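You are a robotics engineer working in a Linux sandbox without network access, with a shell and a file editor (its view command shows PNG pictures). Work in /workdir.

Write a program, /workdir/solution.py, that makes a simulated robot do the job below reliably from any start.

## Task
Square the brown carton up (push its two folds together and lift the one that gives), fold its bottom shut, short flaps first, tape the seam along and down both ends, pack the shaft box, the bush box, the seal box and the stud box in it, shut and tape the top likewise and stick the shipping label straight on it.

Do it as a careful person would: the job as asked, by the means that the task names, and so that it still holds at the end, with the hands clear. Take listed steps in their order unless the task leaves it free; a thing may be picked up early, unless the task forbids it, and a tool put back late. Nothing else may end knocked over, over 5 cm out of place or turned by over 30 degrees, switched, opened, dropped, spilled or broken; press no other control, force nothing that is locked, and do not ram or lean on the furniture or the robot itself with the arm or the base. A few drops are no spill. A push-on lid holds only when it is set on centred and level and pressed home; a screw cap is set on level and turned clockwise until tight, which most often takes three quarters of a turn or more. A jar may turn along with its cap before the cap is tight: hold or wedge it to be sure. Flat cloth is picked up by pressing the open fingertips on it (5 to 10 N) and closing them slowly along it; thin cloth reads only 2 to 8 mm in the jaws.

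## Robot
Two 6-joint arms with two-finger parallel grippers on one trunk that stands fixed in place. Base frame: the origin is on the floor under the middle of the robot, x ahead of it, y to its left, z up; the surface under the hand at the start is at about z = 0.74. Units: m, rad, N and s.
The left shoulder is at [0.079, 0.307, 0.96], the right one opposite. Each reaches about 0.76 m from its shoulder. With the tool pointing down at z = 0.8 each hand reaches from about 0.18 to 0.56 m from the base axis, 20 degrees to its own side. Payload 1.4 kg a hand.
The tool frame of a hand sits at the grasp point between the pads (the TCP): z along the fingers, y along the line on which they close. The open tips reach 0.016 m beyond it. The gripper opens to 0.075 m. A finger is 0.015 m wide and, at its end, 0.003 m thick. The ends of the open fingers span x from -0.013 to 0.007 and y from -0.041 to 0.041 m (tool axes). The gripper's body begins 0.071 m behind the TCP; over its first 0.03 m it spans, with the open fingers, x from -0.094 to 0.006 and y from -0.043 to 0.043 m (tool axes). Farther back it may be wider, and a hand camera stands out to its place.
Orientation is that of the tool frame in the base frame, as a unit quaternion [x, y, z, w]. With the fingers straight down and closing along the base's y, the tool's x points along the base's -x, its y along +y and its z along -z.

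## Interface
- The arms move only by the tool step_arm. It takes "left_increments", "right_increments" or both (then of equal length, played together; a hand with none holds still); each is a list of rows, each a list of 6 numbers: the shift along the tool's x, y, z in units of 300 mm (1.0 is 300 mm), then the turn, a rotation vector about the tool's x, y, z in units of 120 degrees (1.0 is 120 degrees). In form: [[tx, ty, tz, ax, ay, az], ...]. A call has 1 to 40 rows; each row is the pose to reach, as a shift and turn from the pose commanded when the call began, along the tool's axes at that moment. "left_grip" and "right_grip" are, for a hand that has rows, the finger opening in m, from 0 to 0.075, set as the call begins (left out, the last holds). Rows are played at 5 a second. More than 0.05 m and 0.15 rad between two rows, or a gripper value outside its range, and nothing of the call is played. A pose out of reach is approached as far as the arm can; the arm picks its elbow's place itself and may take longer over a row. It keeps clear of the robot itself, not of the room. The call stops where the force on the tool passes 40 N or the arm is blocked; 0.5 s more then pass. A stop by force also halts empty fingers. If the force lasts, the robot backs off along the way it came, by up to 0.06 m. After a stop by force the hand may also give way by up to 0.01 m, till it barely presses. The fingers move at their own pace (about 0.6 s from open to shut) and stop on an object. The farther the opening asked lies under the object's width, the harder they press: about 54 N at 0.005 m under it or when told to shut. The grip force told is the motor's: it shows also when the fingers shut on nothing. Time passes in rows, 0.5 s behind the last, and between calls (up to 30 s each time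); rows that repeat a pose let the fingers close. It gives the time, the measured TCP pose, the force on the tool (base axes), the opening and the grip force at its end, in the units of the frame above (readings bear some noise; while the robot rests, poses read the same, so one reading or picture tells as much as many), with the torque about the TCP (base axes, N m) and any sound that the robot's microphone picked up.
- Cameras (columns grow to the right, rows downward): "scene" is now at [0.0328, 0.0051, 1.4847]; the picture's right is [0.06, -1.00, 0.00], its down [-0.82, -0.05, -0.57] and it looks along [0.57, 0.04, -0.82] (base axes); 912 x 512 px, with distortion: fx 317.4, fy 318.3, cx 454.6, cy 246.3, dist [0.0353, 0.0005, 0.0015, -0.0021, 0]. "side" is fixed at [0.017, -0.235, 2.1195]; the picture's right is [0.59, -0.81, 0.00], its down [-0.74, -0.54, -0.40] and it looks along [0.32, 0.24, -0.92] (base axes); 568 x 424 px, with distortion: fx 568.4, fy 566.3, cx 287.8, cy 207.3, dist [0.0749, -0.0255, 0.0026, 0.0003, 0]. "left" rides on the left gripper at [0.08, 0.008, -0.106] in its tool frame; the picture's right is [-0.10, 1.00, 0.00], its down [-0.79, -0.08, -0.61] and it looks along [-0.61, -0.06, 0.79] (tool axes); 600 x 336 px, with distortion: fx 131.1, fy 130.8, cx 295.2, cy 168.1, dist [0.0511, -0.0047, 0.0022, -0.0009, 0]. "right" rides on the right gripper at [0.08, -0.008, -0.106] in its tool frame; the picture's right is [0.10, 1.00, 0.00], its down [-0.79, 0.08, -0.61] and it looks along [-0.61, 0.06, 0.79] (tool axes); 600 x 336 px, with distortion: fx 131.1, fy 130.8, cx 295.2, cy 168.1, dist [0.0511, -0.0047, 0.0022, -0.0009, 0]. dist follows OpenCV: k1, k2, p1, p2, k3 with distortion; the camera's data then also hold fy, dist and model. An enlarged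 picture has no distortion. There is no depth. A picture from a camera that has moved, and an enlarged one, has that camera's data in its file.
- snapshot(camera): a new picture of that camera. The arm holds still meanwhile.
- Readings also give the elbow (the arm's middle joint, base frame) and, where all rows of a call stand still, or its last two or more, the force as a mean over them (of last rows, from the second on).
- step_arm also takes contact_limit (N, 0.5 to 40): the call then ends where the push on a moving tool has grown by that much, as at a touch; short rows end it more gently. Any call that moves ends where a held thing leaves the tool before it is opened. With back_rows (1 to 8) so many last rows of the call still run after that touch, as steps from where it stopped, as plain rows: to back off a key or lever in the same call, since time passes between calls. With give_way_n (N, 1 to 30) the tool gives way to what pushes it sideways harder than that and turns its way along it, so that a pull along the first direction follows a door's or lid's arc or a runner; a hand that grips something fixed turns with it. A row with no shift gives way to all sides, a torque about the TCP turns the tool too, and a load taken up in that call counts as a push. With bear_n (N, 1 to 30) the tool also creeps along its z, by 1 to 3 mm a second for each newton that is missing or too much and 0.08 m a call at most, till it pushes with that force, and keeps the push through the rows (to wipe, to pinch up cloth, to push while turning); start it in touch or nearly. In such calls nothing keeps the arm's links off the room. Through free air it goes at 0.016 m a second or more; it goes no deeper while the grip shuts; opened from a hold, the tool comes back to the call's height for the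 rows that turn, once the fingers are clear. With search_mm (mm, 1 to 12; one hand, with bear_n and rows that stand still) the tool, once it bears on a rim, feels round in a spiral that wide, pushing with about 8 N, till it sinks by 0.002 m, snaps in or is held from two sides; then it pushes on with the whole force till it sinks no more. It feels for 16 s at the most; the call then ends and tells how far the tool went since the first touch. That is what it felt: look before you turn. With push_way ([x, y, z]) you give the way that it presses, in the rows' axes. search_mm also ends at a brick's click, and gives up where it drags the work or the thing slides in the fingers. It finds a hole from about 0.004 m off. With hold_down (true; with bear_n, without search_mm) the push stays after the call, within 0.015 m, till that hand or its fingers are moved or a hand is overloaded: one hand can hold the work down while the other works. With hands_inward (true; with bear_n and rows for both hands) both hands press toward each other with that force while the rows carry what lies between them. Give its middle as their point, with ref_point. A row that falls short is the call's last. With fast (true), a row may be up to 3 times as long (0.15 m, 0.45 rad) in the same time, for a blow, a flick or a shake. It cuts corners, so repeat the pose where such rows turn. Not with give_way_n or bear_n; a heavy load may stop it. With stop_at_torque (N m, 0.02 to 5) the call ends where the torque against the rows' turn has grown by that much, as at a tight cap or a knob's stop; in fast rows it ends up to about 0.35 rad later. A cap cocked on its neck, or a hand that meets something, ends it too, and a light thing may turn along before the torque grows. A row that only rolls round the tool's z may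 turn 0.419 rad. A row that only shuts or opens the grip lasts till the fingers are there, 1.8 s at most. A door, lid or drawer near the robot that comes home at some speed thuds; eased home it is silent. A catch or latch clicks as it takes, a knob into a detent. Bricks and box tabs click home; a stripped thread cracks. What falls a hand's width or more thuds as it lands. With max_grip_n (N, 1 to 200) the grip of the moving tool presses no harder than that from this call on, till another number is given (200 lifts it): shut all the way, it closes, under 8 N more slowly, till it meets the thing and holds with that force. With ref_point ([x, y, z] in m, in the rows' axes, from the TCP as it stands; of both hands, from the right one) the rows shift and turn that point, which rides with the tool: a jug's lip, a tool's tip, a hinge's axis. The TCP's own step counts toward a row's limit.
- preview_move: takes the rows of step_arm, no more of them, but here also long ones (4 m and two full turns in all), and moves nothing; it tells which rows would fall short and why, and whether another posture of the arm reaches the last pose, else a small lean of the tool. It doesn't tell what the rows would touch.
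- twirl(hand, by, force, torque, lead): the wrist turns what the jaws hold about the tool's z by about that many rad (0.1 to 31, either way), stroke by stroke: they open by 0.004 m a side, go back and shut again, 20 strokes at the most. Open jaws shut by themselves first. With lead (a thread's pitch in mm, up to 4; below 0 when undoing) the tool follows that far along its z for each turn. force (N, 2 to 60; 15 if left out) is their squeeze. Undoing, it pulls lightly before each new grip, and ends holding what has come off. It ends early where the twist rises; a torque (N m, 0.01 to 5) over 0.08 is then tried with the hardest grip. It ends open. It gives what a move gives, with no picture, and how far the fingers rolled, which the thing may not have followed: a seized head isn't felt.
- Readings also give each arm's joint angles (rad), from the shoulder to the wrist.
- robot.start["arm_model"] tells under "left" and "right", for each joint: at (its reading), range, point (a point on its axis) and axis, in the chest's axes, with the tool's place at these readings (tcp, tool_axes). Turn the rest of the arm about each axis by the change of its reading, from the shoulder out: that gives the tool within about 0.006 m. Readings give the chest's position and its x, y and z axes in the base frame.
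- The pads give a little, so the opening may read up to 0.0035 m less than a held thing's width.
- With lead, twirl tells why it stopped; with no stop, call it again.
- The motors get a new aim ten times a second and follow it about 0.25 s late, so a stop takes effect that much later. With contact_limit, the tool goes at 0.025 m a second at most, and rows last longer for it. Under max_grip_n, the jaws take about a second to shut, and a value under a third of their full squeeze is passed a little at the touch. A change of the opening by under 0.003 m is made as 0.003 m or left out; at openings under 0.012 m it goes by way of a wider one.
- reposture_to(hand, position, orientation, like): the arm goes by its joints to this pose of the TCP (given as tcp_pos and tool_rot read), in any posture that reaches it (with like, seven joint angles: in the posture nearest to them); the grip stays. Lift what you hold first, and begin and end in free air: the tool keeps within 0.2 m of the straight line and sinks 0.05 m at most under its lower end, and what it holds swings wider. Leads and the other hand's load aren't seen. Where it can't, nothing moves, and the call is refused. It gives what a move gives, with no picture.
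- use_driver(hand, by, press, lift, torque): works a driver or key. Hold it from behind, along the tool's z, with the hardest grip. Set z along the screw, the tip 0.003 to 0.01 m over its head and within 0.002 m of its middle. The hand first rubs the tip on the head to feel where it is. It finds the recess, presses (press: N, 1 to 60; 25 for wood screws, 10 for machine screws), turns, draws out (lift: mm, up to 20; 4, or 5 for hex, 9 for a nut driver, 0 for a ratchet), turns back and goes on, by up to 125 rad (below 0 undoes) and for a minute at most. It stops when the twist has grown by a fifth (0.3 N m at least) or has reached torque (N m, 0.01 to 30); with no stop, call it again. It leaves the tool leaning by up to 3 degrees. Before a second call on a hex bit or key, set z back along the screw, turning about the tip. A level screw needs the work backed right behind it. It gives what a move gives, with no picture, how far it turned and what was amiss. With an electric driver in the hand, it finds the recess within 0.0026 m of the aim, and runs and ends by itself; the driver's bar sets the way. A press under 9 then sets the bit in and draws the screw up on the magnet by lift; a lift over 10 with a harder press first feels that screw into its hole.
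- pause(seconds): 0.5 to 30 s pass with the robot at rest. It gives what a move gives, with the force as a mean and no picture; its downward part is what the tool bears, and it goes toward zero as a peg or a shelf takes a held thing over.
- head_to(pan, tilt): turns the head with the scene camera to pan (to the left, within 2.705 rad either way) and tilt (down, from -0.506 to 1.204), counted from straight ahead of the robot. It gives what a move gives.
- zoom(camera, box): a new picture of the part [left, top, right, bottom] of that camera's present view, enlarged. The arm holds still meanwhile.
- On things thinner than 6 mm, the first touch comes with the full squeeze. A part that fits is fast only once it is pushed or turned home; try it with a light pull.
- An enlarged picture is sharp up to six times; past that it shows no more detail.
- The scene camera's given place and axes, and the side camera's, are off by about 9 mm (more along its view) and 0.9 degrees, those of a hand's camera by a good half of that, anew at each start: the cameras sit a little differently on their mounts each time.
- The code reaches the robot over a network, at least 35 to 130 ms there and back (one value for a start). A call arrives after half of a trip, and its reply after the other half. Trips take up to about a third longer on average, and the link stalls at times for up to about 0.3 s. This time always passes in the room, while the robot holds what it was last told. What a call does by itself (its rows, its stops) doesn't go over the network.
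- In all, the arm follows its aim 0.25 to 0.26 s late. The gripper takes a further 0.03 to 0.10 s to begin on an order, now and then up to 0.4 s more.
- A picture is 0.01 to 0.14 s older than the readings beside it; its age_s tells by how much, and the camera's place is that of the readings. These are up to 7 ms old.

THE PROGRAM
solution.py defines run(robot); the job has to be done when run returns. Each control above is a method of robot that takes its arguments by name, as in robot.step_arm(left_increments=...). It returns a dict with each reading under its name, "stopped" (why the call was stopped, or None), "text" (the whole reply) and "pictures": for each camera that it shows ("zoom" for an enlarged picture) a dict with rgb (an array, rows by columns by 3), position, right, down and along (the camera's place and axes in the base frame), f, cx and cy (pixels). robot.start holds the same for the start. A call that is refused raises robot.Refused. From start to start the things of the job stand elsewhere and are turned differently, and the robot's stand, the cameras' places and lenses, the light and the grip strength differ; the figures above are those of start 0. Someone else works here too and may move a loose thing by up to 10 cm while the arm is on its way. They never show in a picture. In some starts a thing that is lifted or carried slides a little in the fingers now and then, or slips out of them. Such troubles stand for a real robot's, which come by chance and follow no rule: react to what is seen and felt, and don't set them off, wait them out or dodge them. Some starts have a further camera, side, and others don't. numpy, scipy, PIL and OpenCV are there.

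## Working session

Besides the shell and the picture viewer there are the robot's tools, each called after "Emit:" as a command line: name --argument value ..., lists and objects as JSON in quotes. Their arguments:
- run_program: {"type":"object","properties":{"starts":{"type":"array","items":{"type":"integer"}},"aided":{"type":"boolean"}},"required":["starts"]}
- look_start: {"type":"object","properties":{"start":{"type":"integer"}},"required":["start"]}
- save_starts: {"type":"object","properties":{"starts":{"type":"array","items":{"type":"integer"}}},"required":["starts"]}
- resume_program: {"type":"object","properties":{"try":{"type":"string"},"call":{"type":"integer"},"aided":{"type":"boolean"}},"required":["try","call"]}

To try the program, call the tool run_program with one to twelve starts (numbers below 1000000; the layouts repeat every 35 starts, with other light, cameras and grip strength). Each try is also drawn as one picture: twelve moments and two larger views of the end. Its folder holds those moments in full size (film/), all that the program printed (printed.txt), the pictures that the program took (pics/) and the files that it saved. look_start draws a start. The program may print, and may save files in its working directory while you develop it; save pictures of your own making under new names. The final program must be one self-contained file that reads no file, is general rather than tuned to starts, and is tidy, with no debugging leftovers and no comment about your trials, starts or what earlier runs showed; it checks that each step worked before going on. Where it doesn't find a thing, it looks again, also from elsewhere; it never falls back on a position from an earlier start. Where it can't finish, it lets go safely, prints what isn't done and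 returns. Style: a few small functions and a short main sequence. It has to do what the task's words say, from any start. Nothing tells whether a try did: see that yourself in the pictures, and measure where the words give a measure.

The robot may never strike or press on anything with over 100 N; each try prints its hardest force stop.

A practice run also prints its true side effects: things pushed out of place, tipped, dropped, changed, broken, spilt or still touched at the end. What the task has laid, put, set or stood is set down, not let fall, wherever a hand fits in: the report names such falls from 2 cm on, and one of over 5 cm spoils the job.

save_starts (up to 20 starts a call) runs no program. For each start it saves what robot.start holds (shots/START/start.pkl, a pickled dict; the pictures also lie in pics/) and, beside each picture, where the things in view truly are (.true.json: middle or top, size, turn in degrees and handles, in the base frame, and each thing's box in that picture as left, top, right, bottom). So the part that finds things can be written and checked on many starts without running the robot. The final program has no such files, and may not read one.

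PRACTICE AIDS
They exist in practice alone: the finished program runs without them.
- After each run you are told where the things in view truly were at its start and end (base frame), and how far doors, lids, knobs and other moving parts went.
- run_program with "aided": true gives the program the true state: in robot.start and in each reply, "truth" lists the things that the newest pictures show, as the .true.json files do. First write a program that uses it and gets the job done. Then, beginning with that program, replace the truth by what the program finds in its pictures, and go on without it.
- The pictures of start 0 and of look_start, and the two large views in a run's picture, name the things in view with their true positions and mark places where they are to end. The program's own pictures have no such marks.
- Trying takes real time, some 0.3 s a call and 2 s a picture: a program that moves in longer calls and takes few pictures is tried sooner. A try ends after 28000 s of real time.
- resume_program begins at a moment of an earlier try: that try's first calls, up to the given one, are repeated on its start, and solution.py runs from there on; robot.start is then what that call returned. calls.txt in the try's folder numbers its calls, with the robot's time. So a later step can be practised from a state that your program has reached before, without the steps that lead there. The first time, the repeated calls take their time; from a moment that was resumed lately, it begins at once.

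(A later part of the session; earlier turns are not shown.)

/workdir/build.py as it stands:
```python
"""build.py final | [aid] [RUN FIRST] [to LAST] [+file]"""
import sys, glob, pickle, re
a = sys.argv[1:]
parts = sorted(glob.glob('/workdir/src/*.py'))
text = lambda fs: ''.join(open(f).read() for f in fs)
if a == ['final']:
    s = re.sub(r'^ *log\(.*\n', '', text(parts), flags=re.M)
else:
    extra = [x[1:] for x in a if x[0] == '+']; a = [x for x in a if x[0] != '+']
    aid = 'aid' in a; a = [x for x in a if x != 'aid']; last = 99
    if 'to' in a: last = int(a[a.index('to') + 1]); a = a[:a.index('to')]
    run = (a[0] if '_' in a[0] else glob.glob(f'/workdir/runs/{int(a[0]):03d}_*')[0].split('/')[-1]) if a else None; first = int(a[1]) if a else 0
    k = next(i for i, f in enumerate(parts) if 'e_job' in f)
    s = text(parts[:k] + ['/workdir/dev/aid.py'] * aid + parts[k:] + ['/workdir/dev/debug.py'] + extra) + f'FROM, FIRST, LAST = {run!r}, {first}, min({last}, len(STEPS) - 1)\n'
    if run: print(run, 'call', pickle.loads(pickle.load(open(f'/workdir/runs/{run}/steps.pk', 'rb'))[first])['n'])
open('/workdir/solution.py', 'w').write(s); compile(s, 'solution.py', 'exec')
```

```bash
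cd /workdir && ls && wc -l src/* dev/*.py build.py && cat src/a_kin.py
```

```text
build.py
dev
mont.py
pics
runs
shots
solution.py
src
start0
tools_ov.py
v
   254 src/a_kin.py
   163 src/b_rig.py
    48 src/c_things.py
    72 src/d_see.py
   966 src/e_job.py
   119 dev/aid.py
    16 dev/cases.py
    21 dev/col.py
    37 dev/debug.py
   115 dev/dry.py
   146 dev/dv.py
    86 dev/ex.py
    69 dev/kin.py
    13 dev/lib.py
    31 dev/ov.py
    30 dev/plan.py
    18 dev/tops.py
    12 dev/x_crack.py
    14 dev/x_data.py
     5 dev/x_label.py
    13 dev/x_probe.py
    10 dev/x_t.py
    16 build.py
  2274 total
"""Squares a flat carton, tapes its bottom, packs four boxes, tapes its top and labels it."""
import re

import cv2
import numpy as np
from scipy import ndimage
from scipy.optimize import least_squares
from scipy.spatial.transform import Rotation

# ---------------------------------------------------------------- geometry

X, Y, Z = np.eye(3)
TABLE = 0.74
HANDS = ('left', 'right')
SIGN = {'left': 1, 'right': -1}


class Trouble(Exception):
    """A step did not work."""


def unit(v):
    return np.asarray(v, float) / np.linalg.norm(v)


def turn(axis, degrees):
    return Rotation.from_rotvec(np.radians(degrees) * unit(axis)).as_matrix()


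def pose(p=(0, 0, 0), R=np.eye(3)):
    T = np.eye(4)
    T[:3, :3], T[:3, 3] = R, p
    return T


def flat(x, y, yaw, z=TABLE):
    return pose([x, y, z], turn(Z, yaw))


def yaw_of(T):
    return np.degrees(np.arctan2(T[1, 0], T[0, 0]))


def wrap(degrees, period=360):
    return (degrees + period / 2) % period - period / 2


def put(T, points):
    return np.asarray(points, float) @ T[:3, :3].T + T[:3, 3]


def moved(T, shift):
    return pose(T[:3, 3] + shift, T[:3, :3])


def backed(T, distance):
    return moved(T, -distance * T[:3, 2])


def axes(z, x):
    z = unit(z)
    x = unit(x - np.dot(x, z) * z)
    return np.column_stack([x, np.cross(z, x), z])


def aim(azimuth, lean=0, roll=0):
    """Tool pointing down, then leant toward the azimuth, with the camera on the other side."""
    return turn(Z, azimuth) @ turn(Y, -lean) @ axes(-Z, -X) @ turn(Z, roll)


def tip(p, R):
    """Tool pose with the fingertips at p."""
    return pose(np.asarray(p, float) - 0.016 * R[:, 2], R)


def tip_of(T):
    return put(T, 0.016 * Z)


def gap(A, B):
    return np.linalg.norm(A[:3, 3] - B[:3, 3]), Rotation.from_matrix(A[:3, :3].T @ B[:3, :3]).magnitude()


def between(A, B, s):
    step = Rotation.from_matrix(A[:3, :3].T @ B[:3, :3]).as_rotvec()
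    return pose(A[:3, 3] + s * (B[:3, 3] - A[:3, 3]), A[:3, :3] @ Rotation.from_rotvec(s * step).as_matrix())


# ---------------------------------------------------------------- the arms

LOW = np.array([-1.9, -1.536, 0.44, -1.536, -1.536, -2.059])
HIGH = np.array([1.9, 2.059, 3.054, 1.536, 1.536, 2.059])
STIFFNESS = np.array([80., 80, 80, 10, 10, 10])
UPPER, FORE, CRANK, WRIST, PALM = 0.264, 0.2522, 0.2402, 0.0739, np.array([0.044, 0, 0.1664])


def shoulder(hand):
    return np.array([0.06, 0.3 * SIGN[hand], 0.96])


def joints(hand, T):
    """Joint angles for a tool pose; out of reach, those of the stretched arm."""
    p = put(T, -PALM) - shoulder(hand)
    yaw = np.arctan2(p[1], p[0])
    x, _, z = (turn(Z, -np.degrees(yaw)) @ T[:3, :3]).T
    pitch = (np.arctan2(z[0], z[2]) + 0.5) % (2 * np.pi) - 0.5
    r, h = np.hypot(p[0], p[1]) - 0.02 - WRIST * np.sin(pitch), p[2] - WRIST * np.cos(pitch)
    c = np.clip((r * r + h * h - UPPER ** 2 - FORE ** 2) / (2 * UPPER * FORE), -1, 1)
    lift = np.arctan2(r, h) - np.arctan2(FORE * np.sqrt(1 - c * c), UPPER + FORE * c)
    elbow = np.arccos(c) + CRANK
    x0 = np.array([np.cos(pitch), 0, -np.sin(pitch)])
    roll = np.arctan2(np.cross(x0, x) @ z, x0 @ x)
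    return np.array([yaw, lift, elbow, pitch - lift - elbow, np.arcsin(np.clip(z[1], -1, 1)), roll])


def margin(hand, poses):
    """Least distance of the joints from their limits over these poses."""
    q = np.array([joints(hand, T) for T in np.reshape(poses, (-1, 4, 4))])
    return min((q - LOW).min(), (HIGH - q).min())


def chain(hand, q):
    """Shoulder, elbow and both wrist points, and the tool pose, for rows of joint angles."""
    yaw, lift, elbow, pitch, swing, roll = np.atleast_2d(q).T
    out = np.column_stack([np.cos(yaw), np.sin(yaw), 0 * yaw])
    points = [shoulder(hand) + 0.02 * out]
    for length, a in ((UPPER, lift), (FORE, lift + elbow - CRANK), (WRIST, lift + elbow + pitch)):
        points.append(points[-1] + length * (np.sin(a)[:, None] * out + np.cos(a)[:, None] * Z))
    R = (Rotation.from_euler('ZYX', np.column_stack([yaw, lift + elbow + pitch, -swing]))
         * Rotation.from_rotvec(roll[:, None] * Z)).as_matrix()
    T = np.tile(np.eye(4), (len(yaw), 1, 1))
    T[:, :3, :3], T[:, :3, 3] = R, points[-1] + R @ PALM
    return np.stack(points, 1), T


def tool(hand, q):
    return chain(hand, q)[1][0]


def jacobian(hand, q, point):
    T = chain(hand, np.vstack([q, q + 1e-5 * np.eye(6)]))[1]
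    places = (T @ np.linalg.inv(T[0]) @ np.r_[point, 1])[:, :3]
    return (places[1:] - places[0]).T / 1e-5


def lead_for(hand, T, force, point=None):
    """How far the commands of the soft joints must lead for the hand to push with this force."""
    return jacobian(hand, joints(hand, T), tip_of(T) if point is None else point).T @ force / STIFFNESS


def force_of(hand, T, lead, point=None):
    weight = np.array([1, 1, 1, 3, 3, 3.])
    J = jacobian(hand, joints(hand, T), tip_of(T) if point is None else point)
    return np.linalg.lstsq(J.T * weight[:, None], STIFFNESS * lead * weight, rcond=None)[0]


def pushing(hand, T, force, point=None):
    """The command under which the hand stands at T and pushes with this force."""
    return tool(hand, joints(hand, T) + lead_for(hand, T, force, point))


# ---------------------------------------------------------------- keeping clear

def rod(a, b, radius, count):
    """Balls (x, y, z, radius) in a row."""
    return np.c_[np.linspace(a, b, count), np.full(count, radius)]


def hand_balls(opening):
    balls = [rod([x, -0.027, -0.084], [x, 0.027, -0.084], 0.017, 3) for x in (-0.01, -0.044, -0.078)]
    balls += [rod([-0.044, 0, -0.12], [-0.044, 0, -0.15], 0.032, 2), rod([0.02, 0, -0.113], [0.06, 0, -0.118], 0.009, 3),
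              rod([0.09, 0, -0.122], [0.09, 0, -0.122], 0.019, 1)]
    for side in (1, -1):
        near, far = side * (opening / 2 + 0.002), side * (opening / 2 + 0.011)
        balls += [rod([0, near, 0.011], [-0.002, far, -0.06], 0.005, 6),
                  rod([-0.004, near, 0.011], [-0.079, far, -0.063], 0.005, 7)]
    return np.vstack(balls)


def arm_balls(hand, q, riding):
    """Balls of the arm and of all that rides with its tool, for rows of joint angles."""
    points, T = chain(hand, q)
    parts = []
    for link, radius, shares in ((0, 0.045, (0.4, 0.6, 0.8, 1)), (1, 0.04, (0.15, 0.3, 0.45, 0.6, 0.75, 0.9)), (2, 0.038, (0, 0.5, 1))):
        for s in shares:
            parts.append(np.c_[points[:, link] + s * (points[:, link + 1] - points[:, link]), np.full(len(T), radius)])
    carried = np.einsum('nij,bj->nbi', T[:, :3, :3], riding[:, :3]) + T[:, None, :3, 3]
    radii = np.broadcast_to(riding[:, 3:], carried.shape[:2] + (1,))
    return np.concatenate([np.stack(parts, 1), np.concatenate([carried, radii], 2)], 1)


def block(T, low, high):
    """An obstacle that spans from low to high in the frame T."""
    return T @ pose(np.add(low, high) / 2), np.subtract(high, low) / 2


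def clearance(balls, blocks, others=None):
    """Least free distance of each row of balls."""
    least = np.full(len(balls), 1.0)
    for T, half in blocks:
        d = np.abs((balls[..., :3] - T[:3, 3]) @ T[:3, :3]) - half
        d = np.linalg.norm(np.maximum(d, 0), axis=-1) + np.minimum(d.max(-1), 0) - balls[..., 3]
        least = np.minimum(least, d.min(1))
    if others is not None:
        a, b = balls[..., :3], others[:, :3]
        d = np.sqrt(np.abs((a * a).sum(-1)[..., None] + (b * b).sum(-1) - 2 * a @ b.T))
        least = np.minimum(least, (d - balls[..., 3:] - others[:, 3]).min((1, 2)))
    return least


BODY = [block(pose(), [-0.07, -0.41, 0.8], [0.16, 0.41, 0.89]), block(pose(), [-0.07, -0.04, 0.8], [0.01, 0.04, 1.5])]
LEVER = np.array([0.45, 0.45, 0.35, 0.25, 0.2, 0.12])


def route(start, goal, clear, room=0.03):
    """Joint angles to pass from start to goal; clear tells the free distance for rows of them."""
    ends = np.array([start, goal])
    at_ends = clear(ends) - 0.002

    def length(a, b):
        return np.linalg.norm((a - b) * LEVER, axis=-1)

    def free(a, b):
        q = np.linspace(a, b, int(length(a, b) / 0.012) + 2)
        return (clear(q) >= np.minimum(room, (at_ends + 0.1 * length(q[:, None], ends)).min(1))).all()

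    if free(start, goal):
        return [goal]
    chance = np.random.default_rng(0)
    trees = [[[start]], [[goal]]]
    for n in range(1500):
        mine, other = trees[n % 2], trees[1 - n % 2]
        spread = chance.choice([0.03, 0.07, 0.15])
        q = np.clip(chance.choice(ends + np.outer([1, -1], goal - start) * chance.random() ** 2 / 2)
                    + chance.normal(0, spread, 6) / LEVER / 1.5, LOW + 0.08, HIGH - 0.08)
        branch = min(mine, key=lambda b: length(b[-1], q))
        if not free(branch[-1], q):
            continue
        mine.append(branch + [q])
        facing = min(other, key=lambda b: length(b[-1], q))
        if free(q, facing[-1]):
            return shortened((mine[-1] + facing[::-1])[::1 - 2 * (n % 2)], free)[1:]
    raise Trouble('the arm found no free way')


def shortened(path, free):
    for _ in range(3):
        path = [path[0]] + [q for a, b in zip(path, path[1:]) for q in np.linspace(a, b, 4)[1:]]
        kept, i = [path[0]], 0
        while i < len(path) - 1:
            i = next((k for k in range(len(path) - 1, i + 1, -1) if free(path[i], path[k])), i + 1)
            kept.append(path[i])
        path = kept[::-1]
    return path[::-1]
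```

```bash
cd /workdir && cat src/b_rig.py src/c_things.py src/d_see.py
```

```text
# ---------------------------------------------------------------- moving

NOTHING = np.zeros((0, 4))


def increments(steps):
    return np.c_[steps[:, :3, 3] / 0.3, Rotation.from_matrix(steps[:, :3, :3]).as_rotvec() / np.radians(120)].tolist()


class Rig:
    """The robot, with what it was last told and what is known of the room."""

    def __init__(self, robot):
        self.robot, self.now = robot, dict(robot.start)
        self.told = {hand: self.at(hand) for hand in HANDS}
        self.lead = {hand: np.zeros(6) for hand in HANDS}
        self.load = {hand: NOTHING for hand in HANDS}
        self.blocks, self.places, self.heard = {}, {}, ''
        self.mount, self.adrift = np.eye(4), set(HANDS)

    def call(self, name, **arguments):
        reply = getattr(self.robot, name)(**arguments)
        self.now.update(reply)
        self.heard += str(reply.get('heard') or '')
        return reply

    def at(self, hand):
        return pose(self.now[hand + '_tcp_pos'], Rotation.from_quat(self.now[hand + '_tool_rot']).as_matrix())

    def opening(self, hand):
        return self.now[hand + '_opening']

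    def force(self, hand, point=None):
        """The hand's push, reckoned from how far it lags behind its command."""
        return force_of(hand, self.at(hand), joints(hand, self.told[hand]) - joints(hand, self.at(hand)), point)

    def play(self, rows, grip=None, **options):
        """Runs the hands through their rows of poses; False if they were stopped."""
        count = max(map(len, rows.values()))
        for first in range(0, count, 40):
            arguments = dict(options)
            for hand, poses in rows.items():
                poses = (poses + poses[-1:] * count)[first:min(count, first + 40)]
                arguments[hand + '_increments'] = increments(np.linalg.inv(self.told[hand]) @ np.array(poses))
                if first == 0 and hand in (grip or {}):
                    arguments[hand + '_grip'] = float(grip[hand])
                self.told[hand] = poses[-1]
            reply = self.call('step_arm', **arguments)
            if reply['stopped'] or any('out of reach' in key for key in reply):
                self.told.update({hand: self.at(hand) for hand in rows})
                self.adrift = set(HANDS)
                row = re.search(r'row (\d+)', reply['stopped'] or '')
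                self.rest = {hand: (poses + poses[-1:] * count)[first + int(row[1]) - 1 if row else count - 1:count] for hand, poses in rows.items()}
                return False
        return True

    def insist(self, goals, step):
        """A move that goes on where a stop has cut it short, as card that slips along the fingers does."""
        return self.move(goals, step) or any(self.move(self.rest, 1.5 * step) for _ in range(3))

    def move(self, goals, step=0.025, grip=None, wait=0, **options):
        """Straight moves through the poses that goals gives for each hand, the hands in step."""
        goals = {hand: [self.told[hand]] + list(np.reshape(poses, (-1, 4, 4))) for hand, poses in goals.items()}
        rows = {hand: [] for hand in goals}
        for legs in zip(*(zip(poses, poses[1:]) for poses in goals.values())):
            count = int(max(max(d / step, a / min(0.12, 6 * step)) for d, a in (gap(*leg) for leg in legs))) + 1
            for hand, leg in zip(goals, legs):
                rows[hand] += [between(*leg, (i + 1) / count) for i in range(count)]
        return self.play({hand: poses + poses[-1:] * wait for hand, poses in rows.items()}, grip, **options)

    def shift(self, step=0.02, **shifts):
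        """Moves hands from where they truly are, which ends any push."""
        for hand in shifts:
            self.lead[hand] = np.zeros(6)
        self.move({hand: [self.at(hand), moved(self.at(hand), shift)] for hand, shift in shifts.items()}, step)

    def grip(self, hand, opening, force=200):
        self.play({hand: [self.told[hand]] * (3 if force == 200 else 7)}, {hand: opening}, max_grip_n=force)
        return self.opening(hand)

    def track(self, goals, cap=8, tries=1, step=0.02, grip=None):
        """Goes through the poses with the commands leading by the arms' lag, up to cap newtons; gives the last miss."""
        for poses in zip(*(np.reshape(poses, (-1, 4, 4)) for poses in goals.values())):
            aims = dict(zip(goals, poses))
            for _ in range(tries):
                self.move({hand: tool(hand, joints(hand, T) + self.lead[hand]) for hand, T in aims.items()}, step, grip)
                for hand, T in aims.items():
                    lead = self.lead[hand] + joints(hand, T) - joints(hand, self.at(hand))
                    self.lead[hand] = lead * min(1, cap / (np.linalg.norm(force_of(hand, T, lead)) + 1e-9))
                miss = max(gap(self.at(hand), T)[0] for hand, T in aims.items())
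                if miss < 0.003:
                    break
        return miss

    def riding(self, hand, opening=None):
        return np.vstack([hand_balls(self.opening(hand) if opening is None else opening), self.load[hand]])

    def obstacles(self, ignore=()):
        return BODY + [b for name, blocks in self.blocks.items() if name not in ignore for b in blocks]

    def rate(self, hand, poses, ignore=(), opening=0.0, load=NOTHING):
        """Least room to spare over these poses, in m; a tenth of a radian in a joint counts as 0.01."""
        q = np.array([joints(hand, T) for T in np.reshape(poses, (-1, 4, 4))])
        spare = 0.1 * min((q - LOW).min(), (HIGH - q).min())
        if spare < -0.012:
            return spare
        riding = np.vstack([hand_balls(opening), load])
        return min(spare, clearance(arm_balls(hand, q, riding), self.obstacles(ignore)).min())

    def anchor(self, hand):
        """Tells the hand where it is, since its command is not known exactly after a stop."""
        T = self.at(hand)
        try:
            self.call('reposture_to', hand=hand, position=T[:3, 3].tolist(), orientation=Rotation.from_matrix(T[:3, :3]).as_quat().tolist(),
                      like=list(self.now[hand + '_joint angles']))
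        except self.robot.Refused as refusal:
            log('refused', refusal)
            return
        self.told[hand] = T
        self.adrift.discard(hand)

    def allows(self, hand, T):
        """Whether the robot itself lets the hand come to this pose from ahead and above."""
        steps = np.linalg.inv(self.told[hand]) @ np.array([moved(T, [0.1, 0, 0.1]), moved(T, [0.04, 0, 0.04]), T])
        return "robot's body" not in self.robot.preview_move(**{hand + '_increments': increments(steps)})['text']

    def travel(self, hand, goal, opening=None, step=0.04):
        """Goes round everything to the goal."""
        if margin(hand, goal) < -0.21:
            raise Trouble('a place is out of reach')
        other = HANDS[hand == 'left']
        others = arm_balls(other, joints(other, self.at(other)), self.riding(other))[0]
        riding, self.lead[hand] = np.vstack([self.riding(hand), self.riding(hand, opening)]), np.zeros(6)
        for extra in (0, 0.02, 0.04):
            if hand in self.adrift:
                self.anchor(hand)
            blocks = self.obstacles() + [(T, half + extra) for T, half in BODY]
            q, rows = joints(hand, self.told[hand]), []
            for via in route(q, np.clip(joints(hand, goal), LOW + 0.03, HIGH - 0.03), lambda q: clearance(arm_balls(hand, q, riding), blocks, others)):
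                probe = chain(hand, np.linspace(q, via, 21))[1]
                count = int(20 * max(max(d / step, a / 0.13) for d, a in map(gap, probe, probe[1:]))) + 1
                rows += list(chain(hand, np.linspace(q, via, count + 1)[1:])[1]) + [probe[-1]]
                q = via
            if self.play({hand: rows}, None if opening is None else {hand: opening}) or gap(self.at(hand), goal)[0] < 0.015:
                return
        raise Trouble('an arm was stopped on its way')

    def retire(self, *hands):
        """Takes the hands out of the camera's way."""
        for hand in hands or HANDS:
            T = pose([0.2, 0.63 * SIGN[hand], 1.0], aim(55 * SIGN[hand], 8))
            if gap(self.at(hand), T)[0] > 0.03:
                self.travel(hand, T)


def best(options, score, least=0.002, what='room'):
    """The option with the highest score."""
    top, choice = max(((score(option), option) for option in options), key=lambda pair: pair[0], default=(-1, None))
    if top < least:
        raise Trouble(f'there is no {what}')
    return choice


# ---------------------------------------------------------------- the things

# The carton's frame lies on the table under the middle of its walls, x across it and y along its seam.
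LENGTH, WIDTH, DEPTH, FLAP = 0.122, 0.087, 0.0505, 0.086   # half sizes of the walls, and a flap's length
CREASE = {'bottom': FLAP + 2 * DEPTH, 'top': 2 * DEPTH + 0.002}   # height of the long creases with that end up
BOXES = {'shaft box': (0.096, 0.052, 0.05), 'bush box': (0.072, 0.046, 0.034),
         'seal box': (0.056, 0.05, 0.026), 'stud box': (0.084, 0.032, 0.028)}
SHAPES = {name: [([-a / 2, -b / 2, 0], [a / 2, b / 2, c])] for name, (a, b, c) in BOXES.items()}
SHAPES.update({
    'gun': [([-0.154, -0.03, 0.01], [-0.02, -0.004, 0.048]), ([-0.02, -0.05, 0], [0.096, 0.063, 0.058]),
            ([0.09, -0.064, 0], [0.154, -0.015, 0.058])],
    'feeder': [([-0.085, -0.062, 0], [0.062, 0.062, 0.077])],
    'flat': [([-0.137, -0.292, 0], [0.137, 0.122, 0.014])],
    'lying': [([-0.137, -0.125, 0], [0.137, 0.125, 0.178])]})
for end, height in CREASE.items():
    walls = ([-0.09, -0.125, 0], [0.09, 0.125, height + 0.003])
    SHAPES[end + ' shut'] = [walls]
    SHAPES[end + ' ajar'] = [(walls[0], [0.09, 0.125, height + 0.06])]
    SHAPES[end + ' open'] = [([-0.09, -0.125, 0], [0.09, 0.125, height + FLAP])]

# The gun's frame lies under its middle as it rests on its side, x from the handle toward the roller.
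ROLLER, HANDLE = np.array([0.141, -0.05, 0.029]), np.array([-0.05, -0.0168, 0.025])
GUN_BALLS = np.vstack([rod([-0.14, -0.0168, 0.029], [-0.03, -0.0168, 0.029], 0.018, 6),
                       rod([0.141, -0.05, 0.013], [0.141, -0.05, 0.045], 0.0125, 3),
                       rod([0.08, -0.03, 0.013], [0.125, -0.04, 0.013], 0.012, 3)]
                      + [rod([0.04 + 0.033 * np.cos(a), 0.0075 + 0.033 * np.sin(a), 0.024],
                             [0.04 + 0.033 * np.cos(a), 0.0075 + 0.033 * np.sin(a), 0.035], 0.024, 2)
                         for a in np.arange(8) * np.pi / 4])


def balls_of(name, T=np.eye(4)):
    """Balls that fill the gun or a box, whose frame is T."""
    if name == 'gun':
        balls = GUN_BALLS
    else:
        a, b, c = BOXES[name]
        balls = np.vstack([rod([0.012 - a / 2, y, z], [a / 2 - 0.012, y, z], 0.013, 4)
                           for y in (0.012 - b / 2, b / 2 - 0.012) for z in (0.013, c - 0.012)])
    return np.c_[put(T, balls[:, :3]), balls[:, 3]]


def note(rig, name, T, shape=None):
    """Keeps where a thing is, for the arms to go round it."""
    rig.places[name] = T
    rig.blocks[name] = [block(T, *corners) for corners in SHAPES[shape or name]]
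    return T


# ---------------------------------------------------------------- seeing

class View:
    """A picture with its camera."""

    def __init__(self, picture, error=np.eye(4)):
        self.rgb = np.asarray(picture['rgb'])
        self.eye = pose(picture['position'], np.column_stack([picture[k] for k in ('right', 'down', 'along')])) @ error
        self.focus = np.array([picture['f'], picture.get('fy', picture['f'])])
        self.middle = np.array([picture['cx'], picture['cy']])
        self.lens = np.array(picture.get('dist', np.zeros(5)), float)

    def pixels(self, points):
        d = (np.asarray(points, float) - self.eye[:3, 3]) @ self.eye[:3, :3]
        x, y = d[..., 0] / d[..., 2], d[..., 1] / d[..., 2]
        k1, k2, p1, p2, k3 = self.lens
        r = x * x + y * y
        s = 1 + r * (k1 + r * (k2 + r * k3))
        bent = np.stack([x * s + 2 * p1 * x * y + p2 * (r + 2 * x * x), y * s + p1 * (r + 2 * y * y) + 2 * p2 * x * y], -1)
        return self.middle + self.focus * bent

    def plan(self, z, step=0.002, corner=(0.1, -0.85), size=(0.95, 1.7)):
        """The picture laid on a level plane, and where each of its pixels lies."""
        xs, ys = (np.arange(c, c + s, step) for c, s in zip(corner, size))
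        points = np.stack([*np.meshgrid(xs, ys, indexing='ij'), np.full((len(xs), len(ys)), z)], -1)
        uv = self.pixels(points).astype(np.float32)
        return cv2.remap(self.rgb, uv[..., 0], uv[..., 1], cv2.INTER_LINEAR), points[..., :2]


def look(rig, point=None, radius=None):
    """A new head picture, enlarged round the point if one is given."""
    if point is None:
        rig.wide = rig.call('snapshot', camera='scene')['pictures']['scene']
        return View(rig.wide, rig.mount)
    wide = View(rig.wide, rig.mount)
    height, width = wide.rgb.shape[:2]
    half = min(height / 2, wide.focus[1] * radius / np.linalg.norm(point - wide.eye[:3, 3])) * np.array([width / height, 1])
    middle = np.clip(wide.pixels(point), half, [width, height] - half)
    box = [int(round(v)) for v in (*(middle - half), *(middle + half))]
    return View(rig.call('zoom', camera='scene', box=box)['pictures']['zoom'], rig.mount)


def colours(rgb):
    """Hue in degrees, saturation and brightness."""
    return np.moveaxis(cv2.cvtColor(cv2.GaussianBlur(rgb, (0, 0), 0.8).astype(np.float32) / 255, cv2.COLOR_RGB2HSV), -1, 0)


def patches(mask, least=1):
    """The connected parts of a mask, the largest first."""
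    labels, _ = ndimage.label(mask)
    sizes = np.bincount(labels.ravel())
    return [labels == i for i in np.argsort(-sizes) if i and sizes[i] >= least]


def find_table(rig, view):
    """The table's edges and the leaflet that stands on it."""
    rgb, places = view.plan(TABLE, 0.004)
    hue, saturation, value = colours(rgb)
    wood = ndimage.binary_opening((abs(hue - 40) < 22) & (saturation > 0.25), iterations=2)
    top = places[patches(wood)[0]]
    near = np.percentile(top[:, 0], 0.3) + 0.012
    right, left = np.percentile(top[top[:, 0] < near + 0.4, 1], [0.2, 99.8])
    rig.table = block(pose(), [near, right, -2], [near + 0.7, left, 0])
    rig.blocks['table'] = [block(pose(), [near - 0.02, right, 0.6], [1.2, left, TABLE])]
    pale = (saturation < 0.5 * np.median(saturation[wood])) & (value > np.median(value[wood])) & (places[..., 0] > near + 0.35)
    sheet = places[patches(ndimage.binary_opening(ndimage.binary_closing(pale, iterations=2), iterations=2))[0]]
    foot = np.percentile(sheet[:, 0], 1)
    right, left = np.percentile(sheet[sheet[:, 0] < foot + 0.06, 1], [1, 99])
    rig.blocks['leaflet'] = [block(pose([foot - 0.005, 0, TABLE], turn(Y, 12)), [0, right - 0.01, 0], [0.12, left + 0.01, 0.29])]
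    log('table', near, rig.table[0][1, 3] + rig.table[1][1] * np.array([-1, 1]), 'leaflet', foot, right, left)
```

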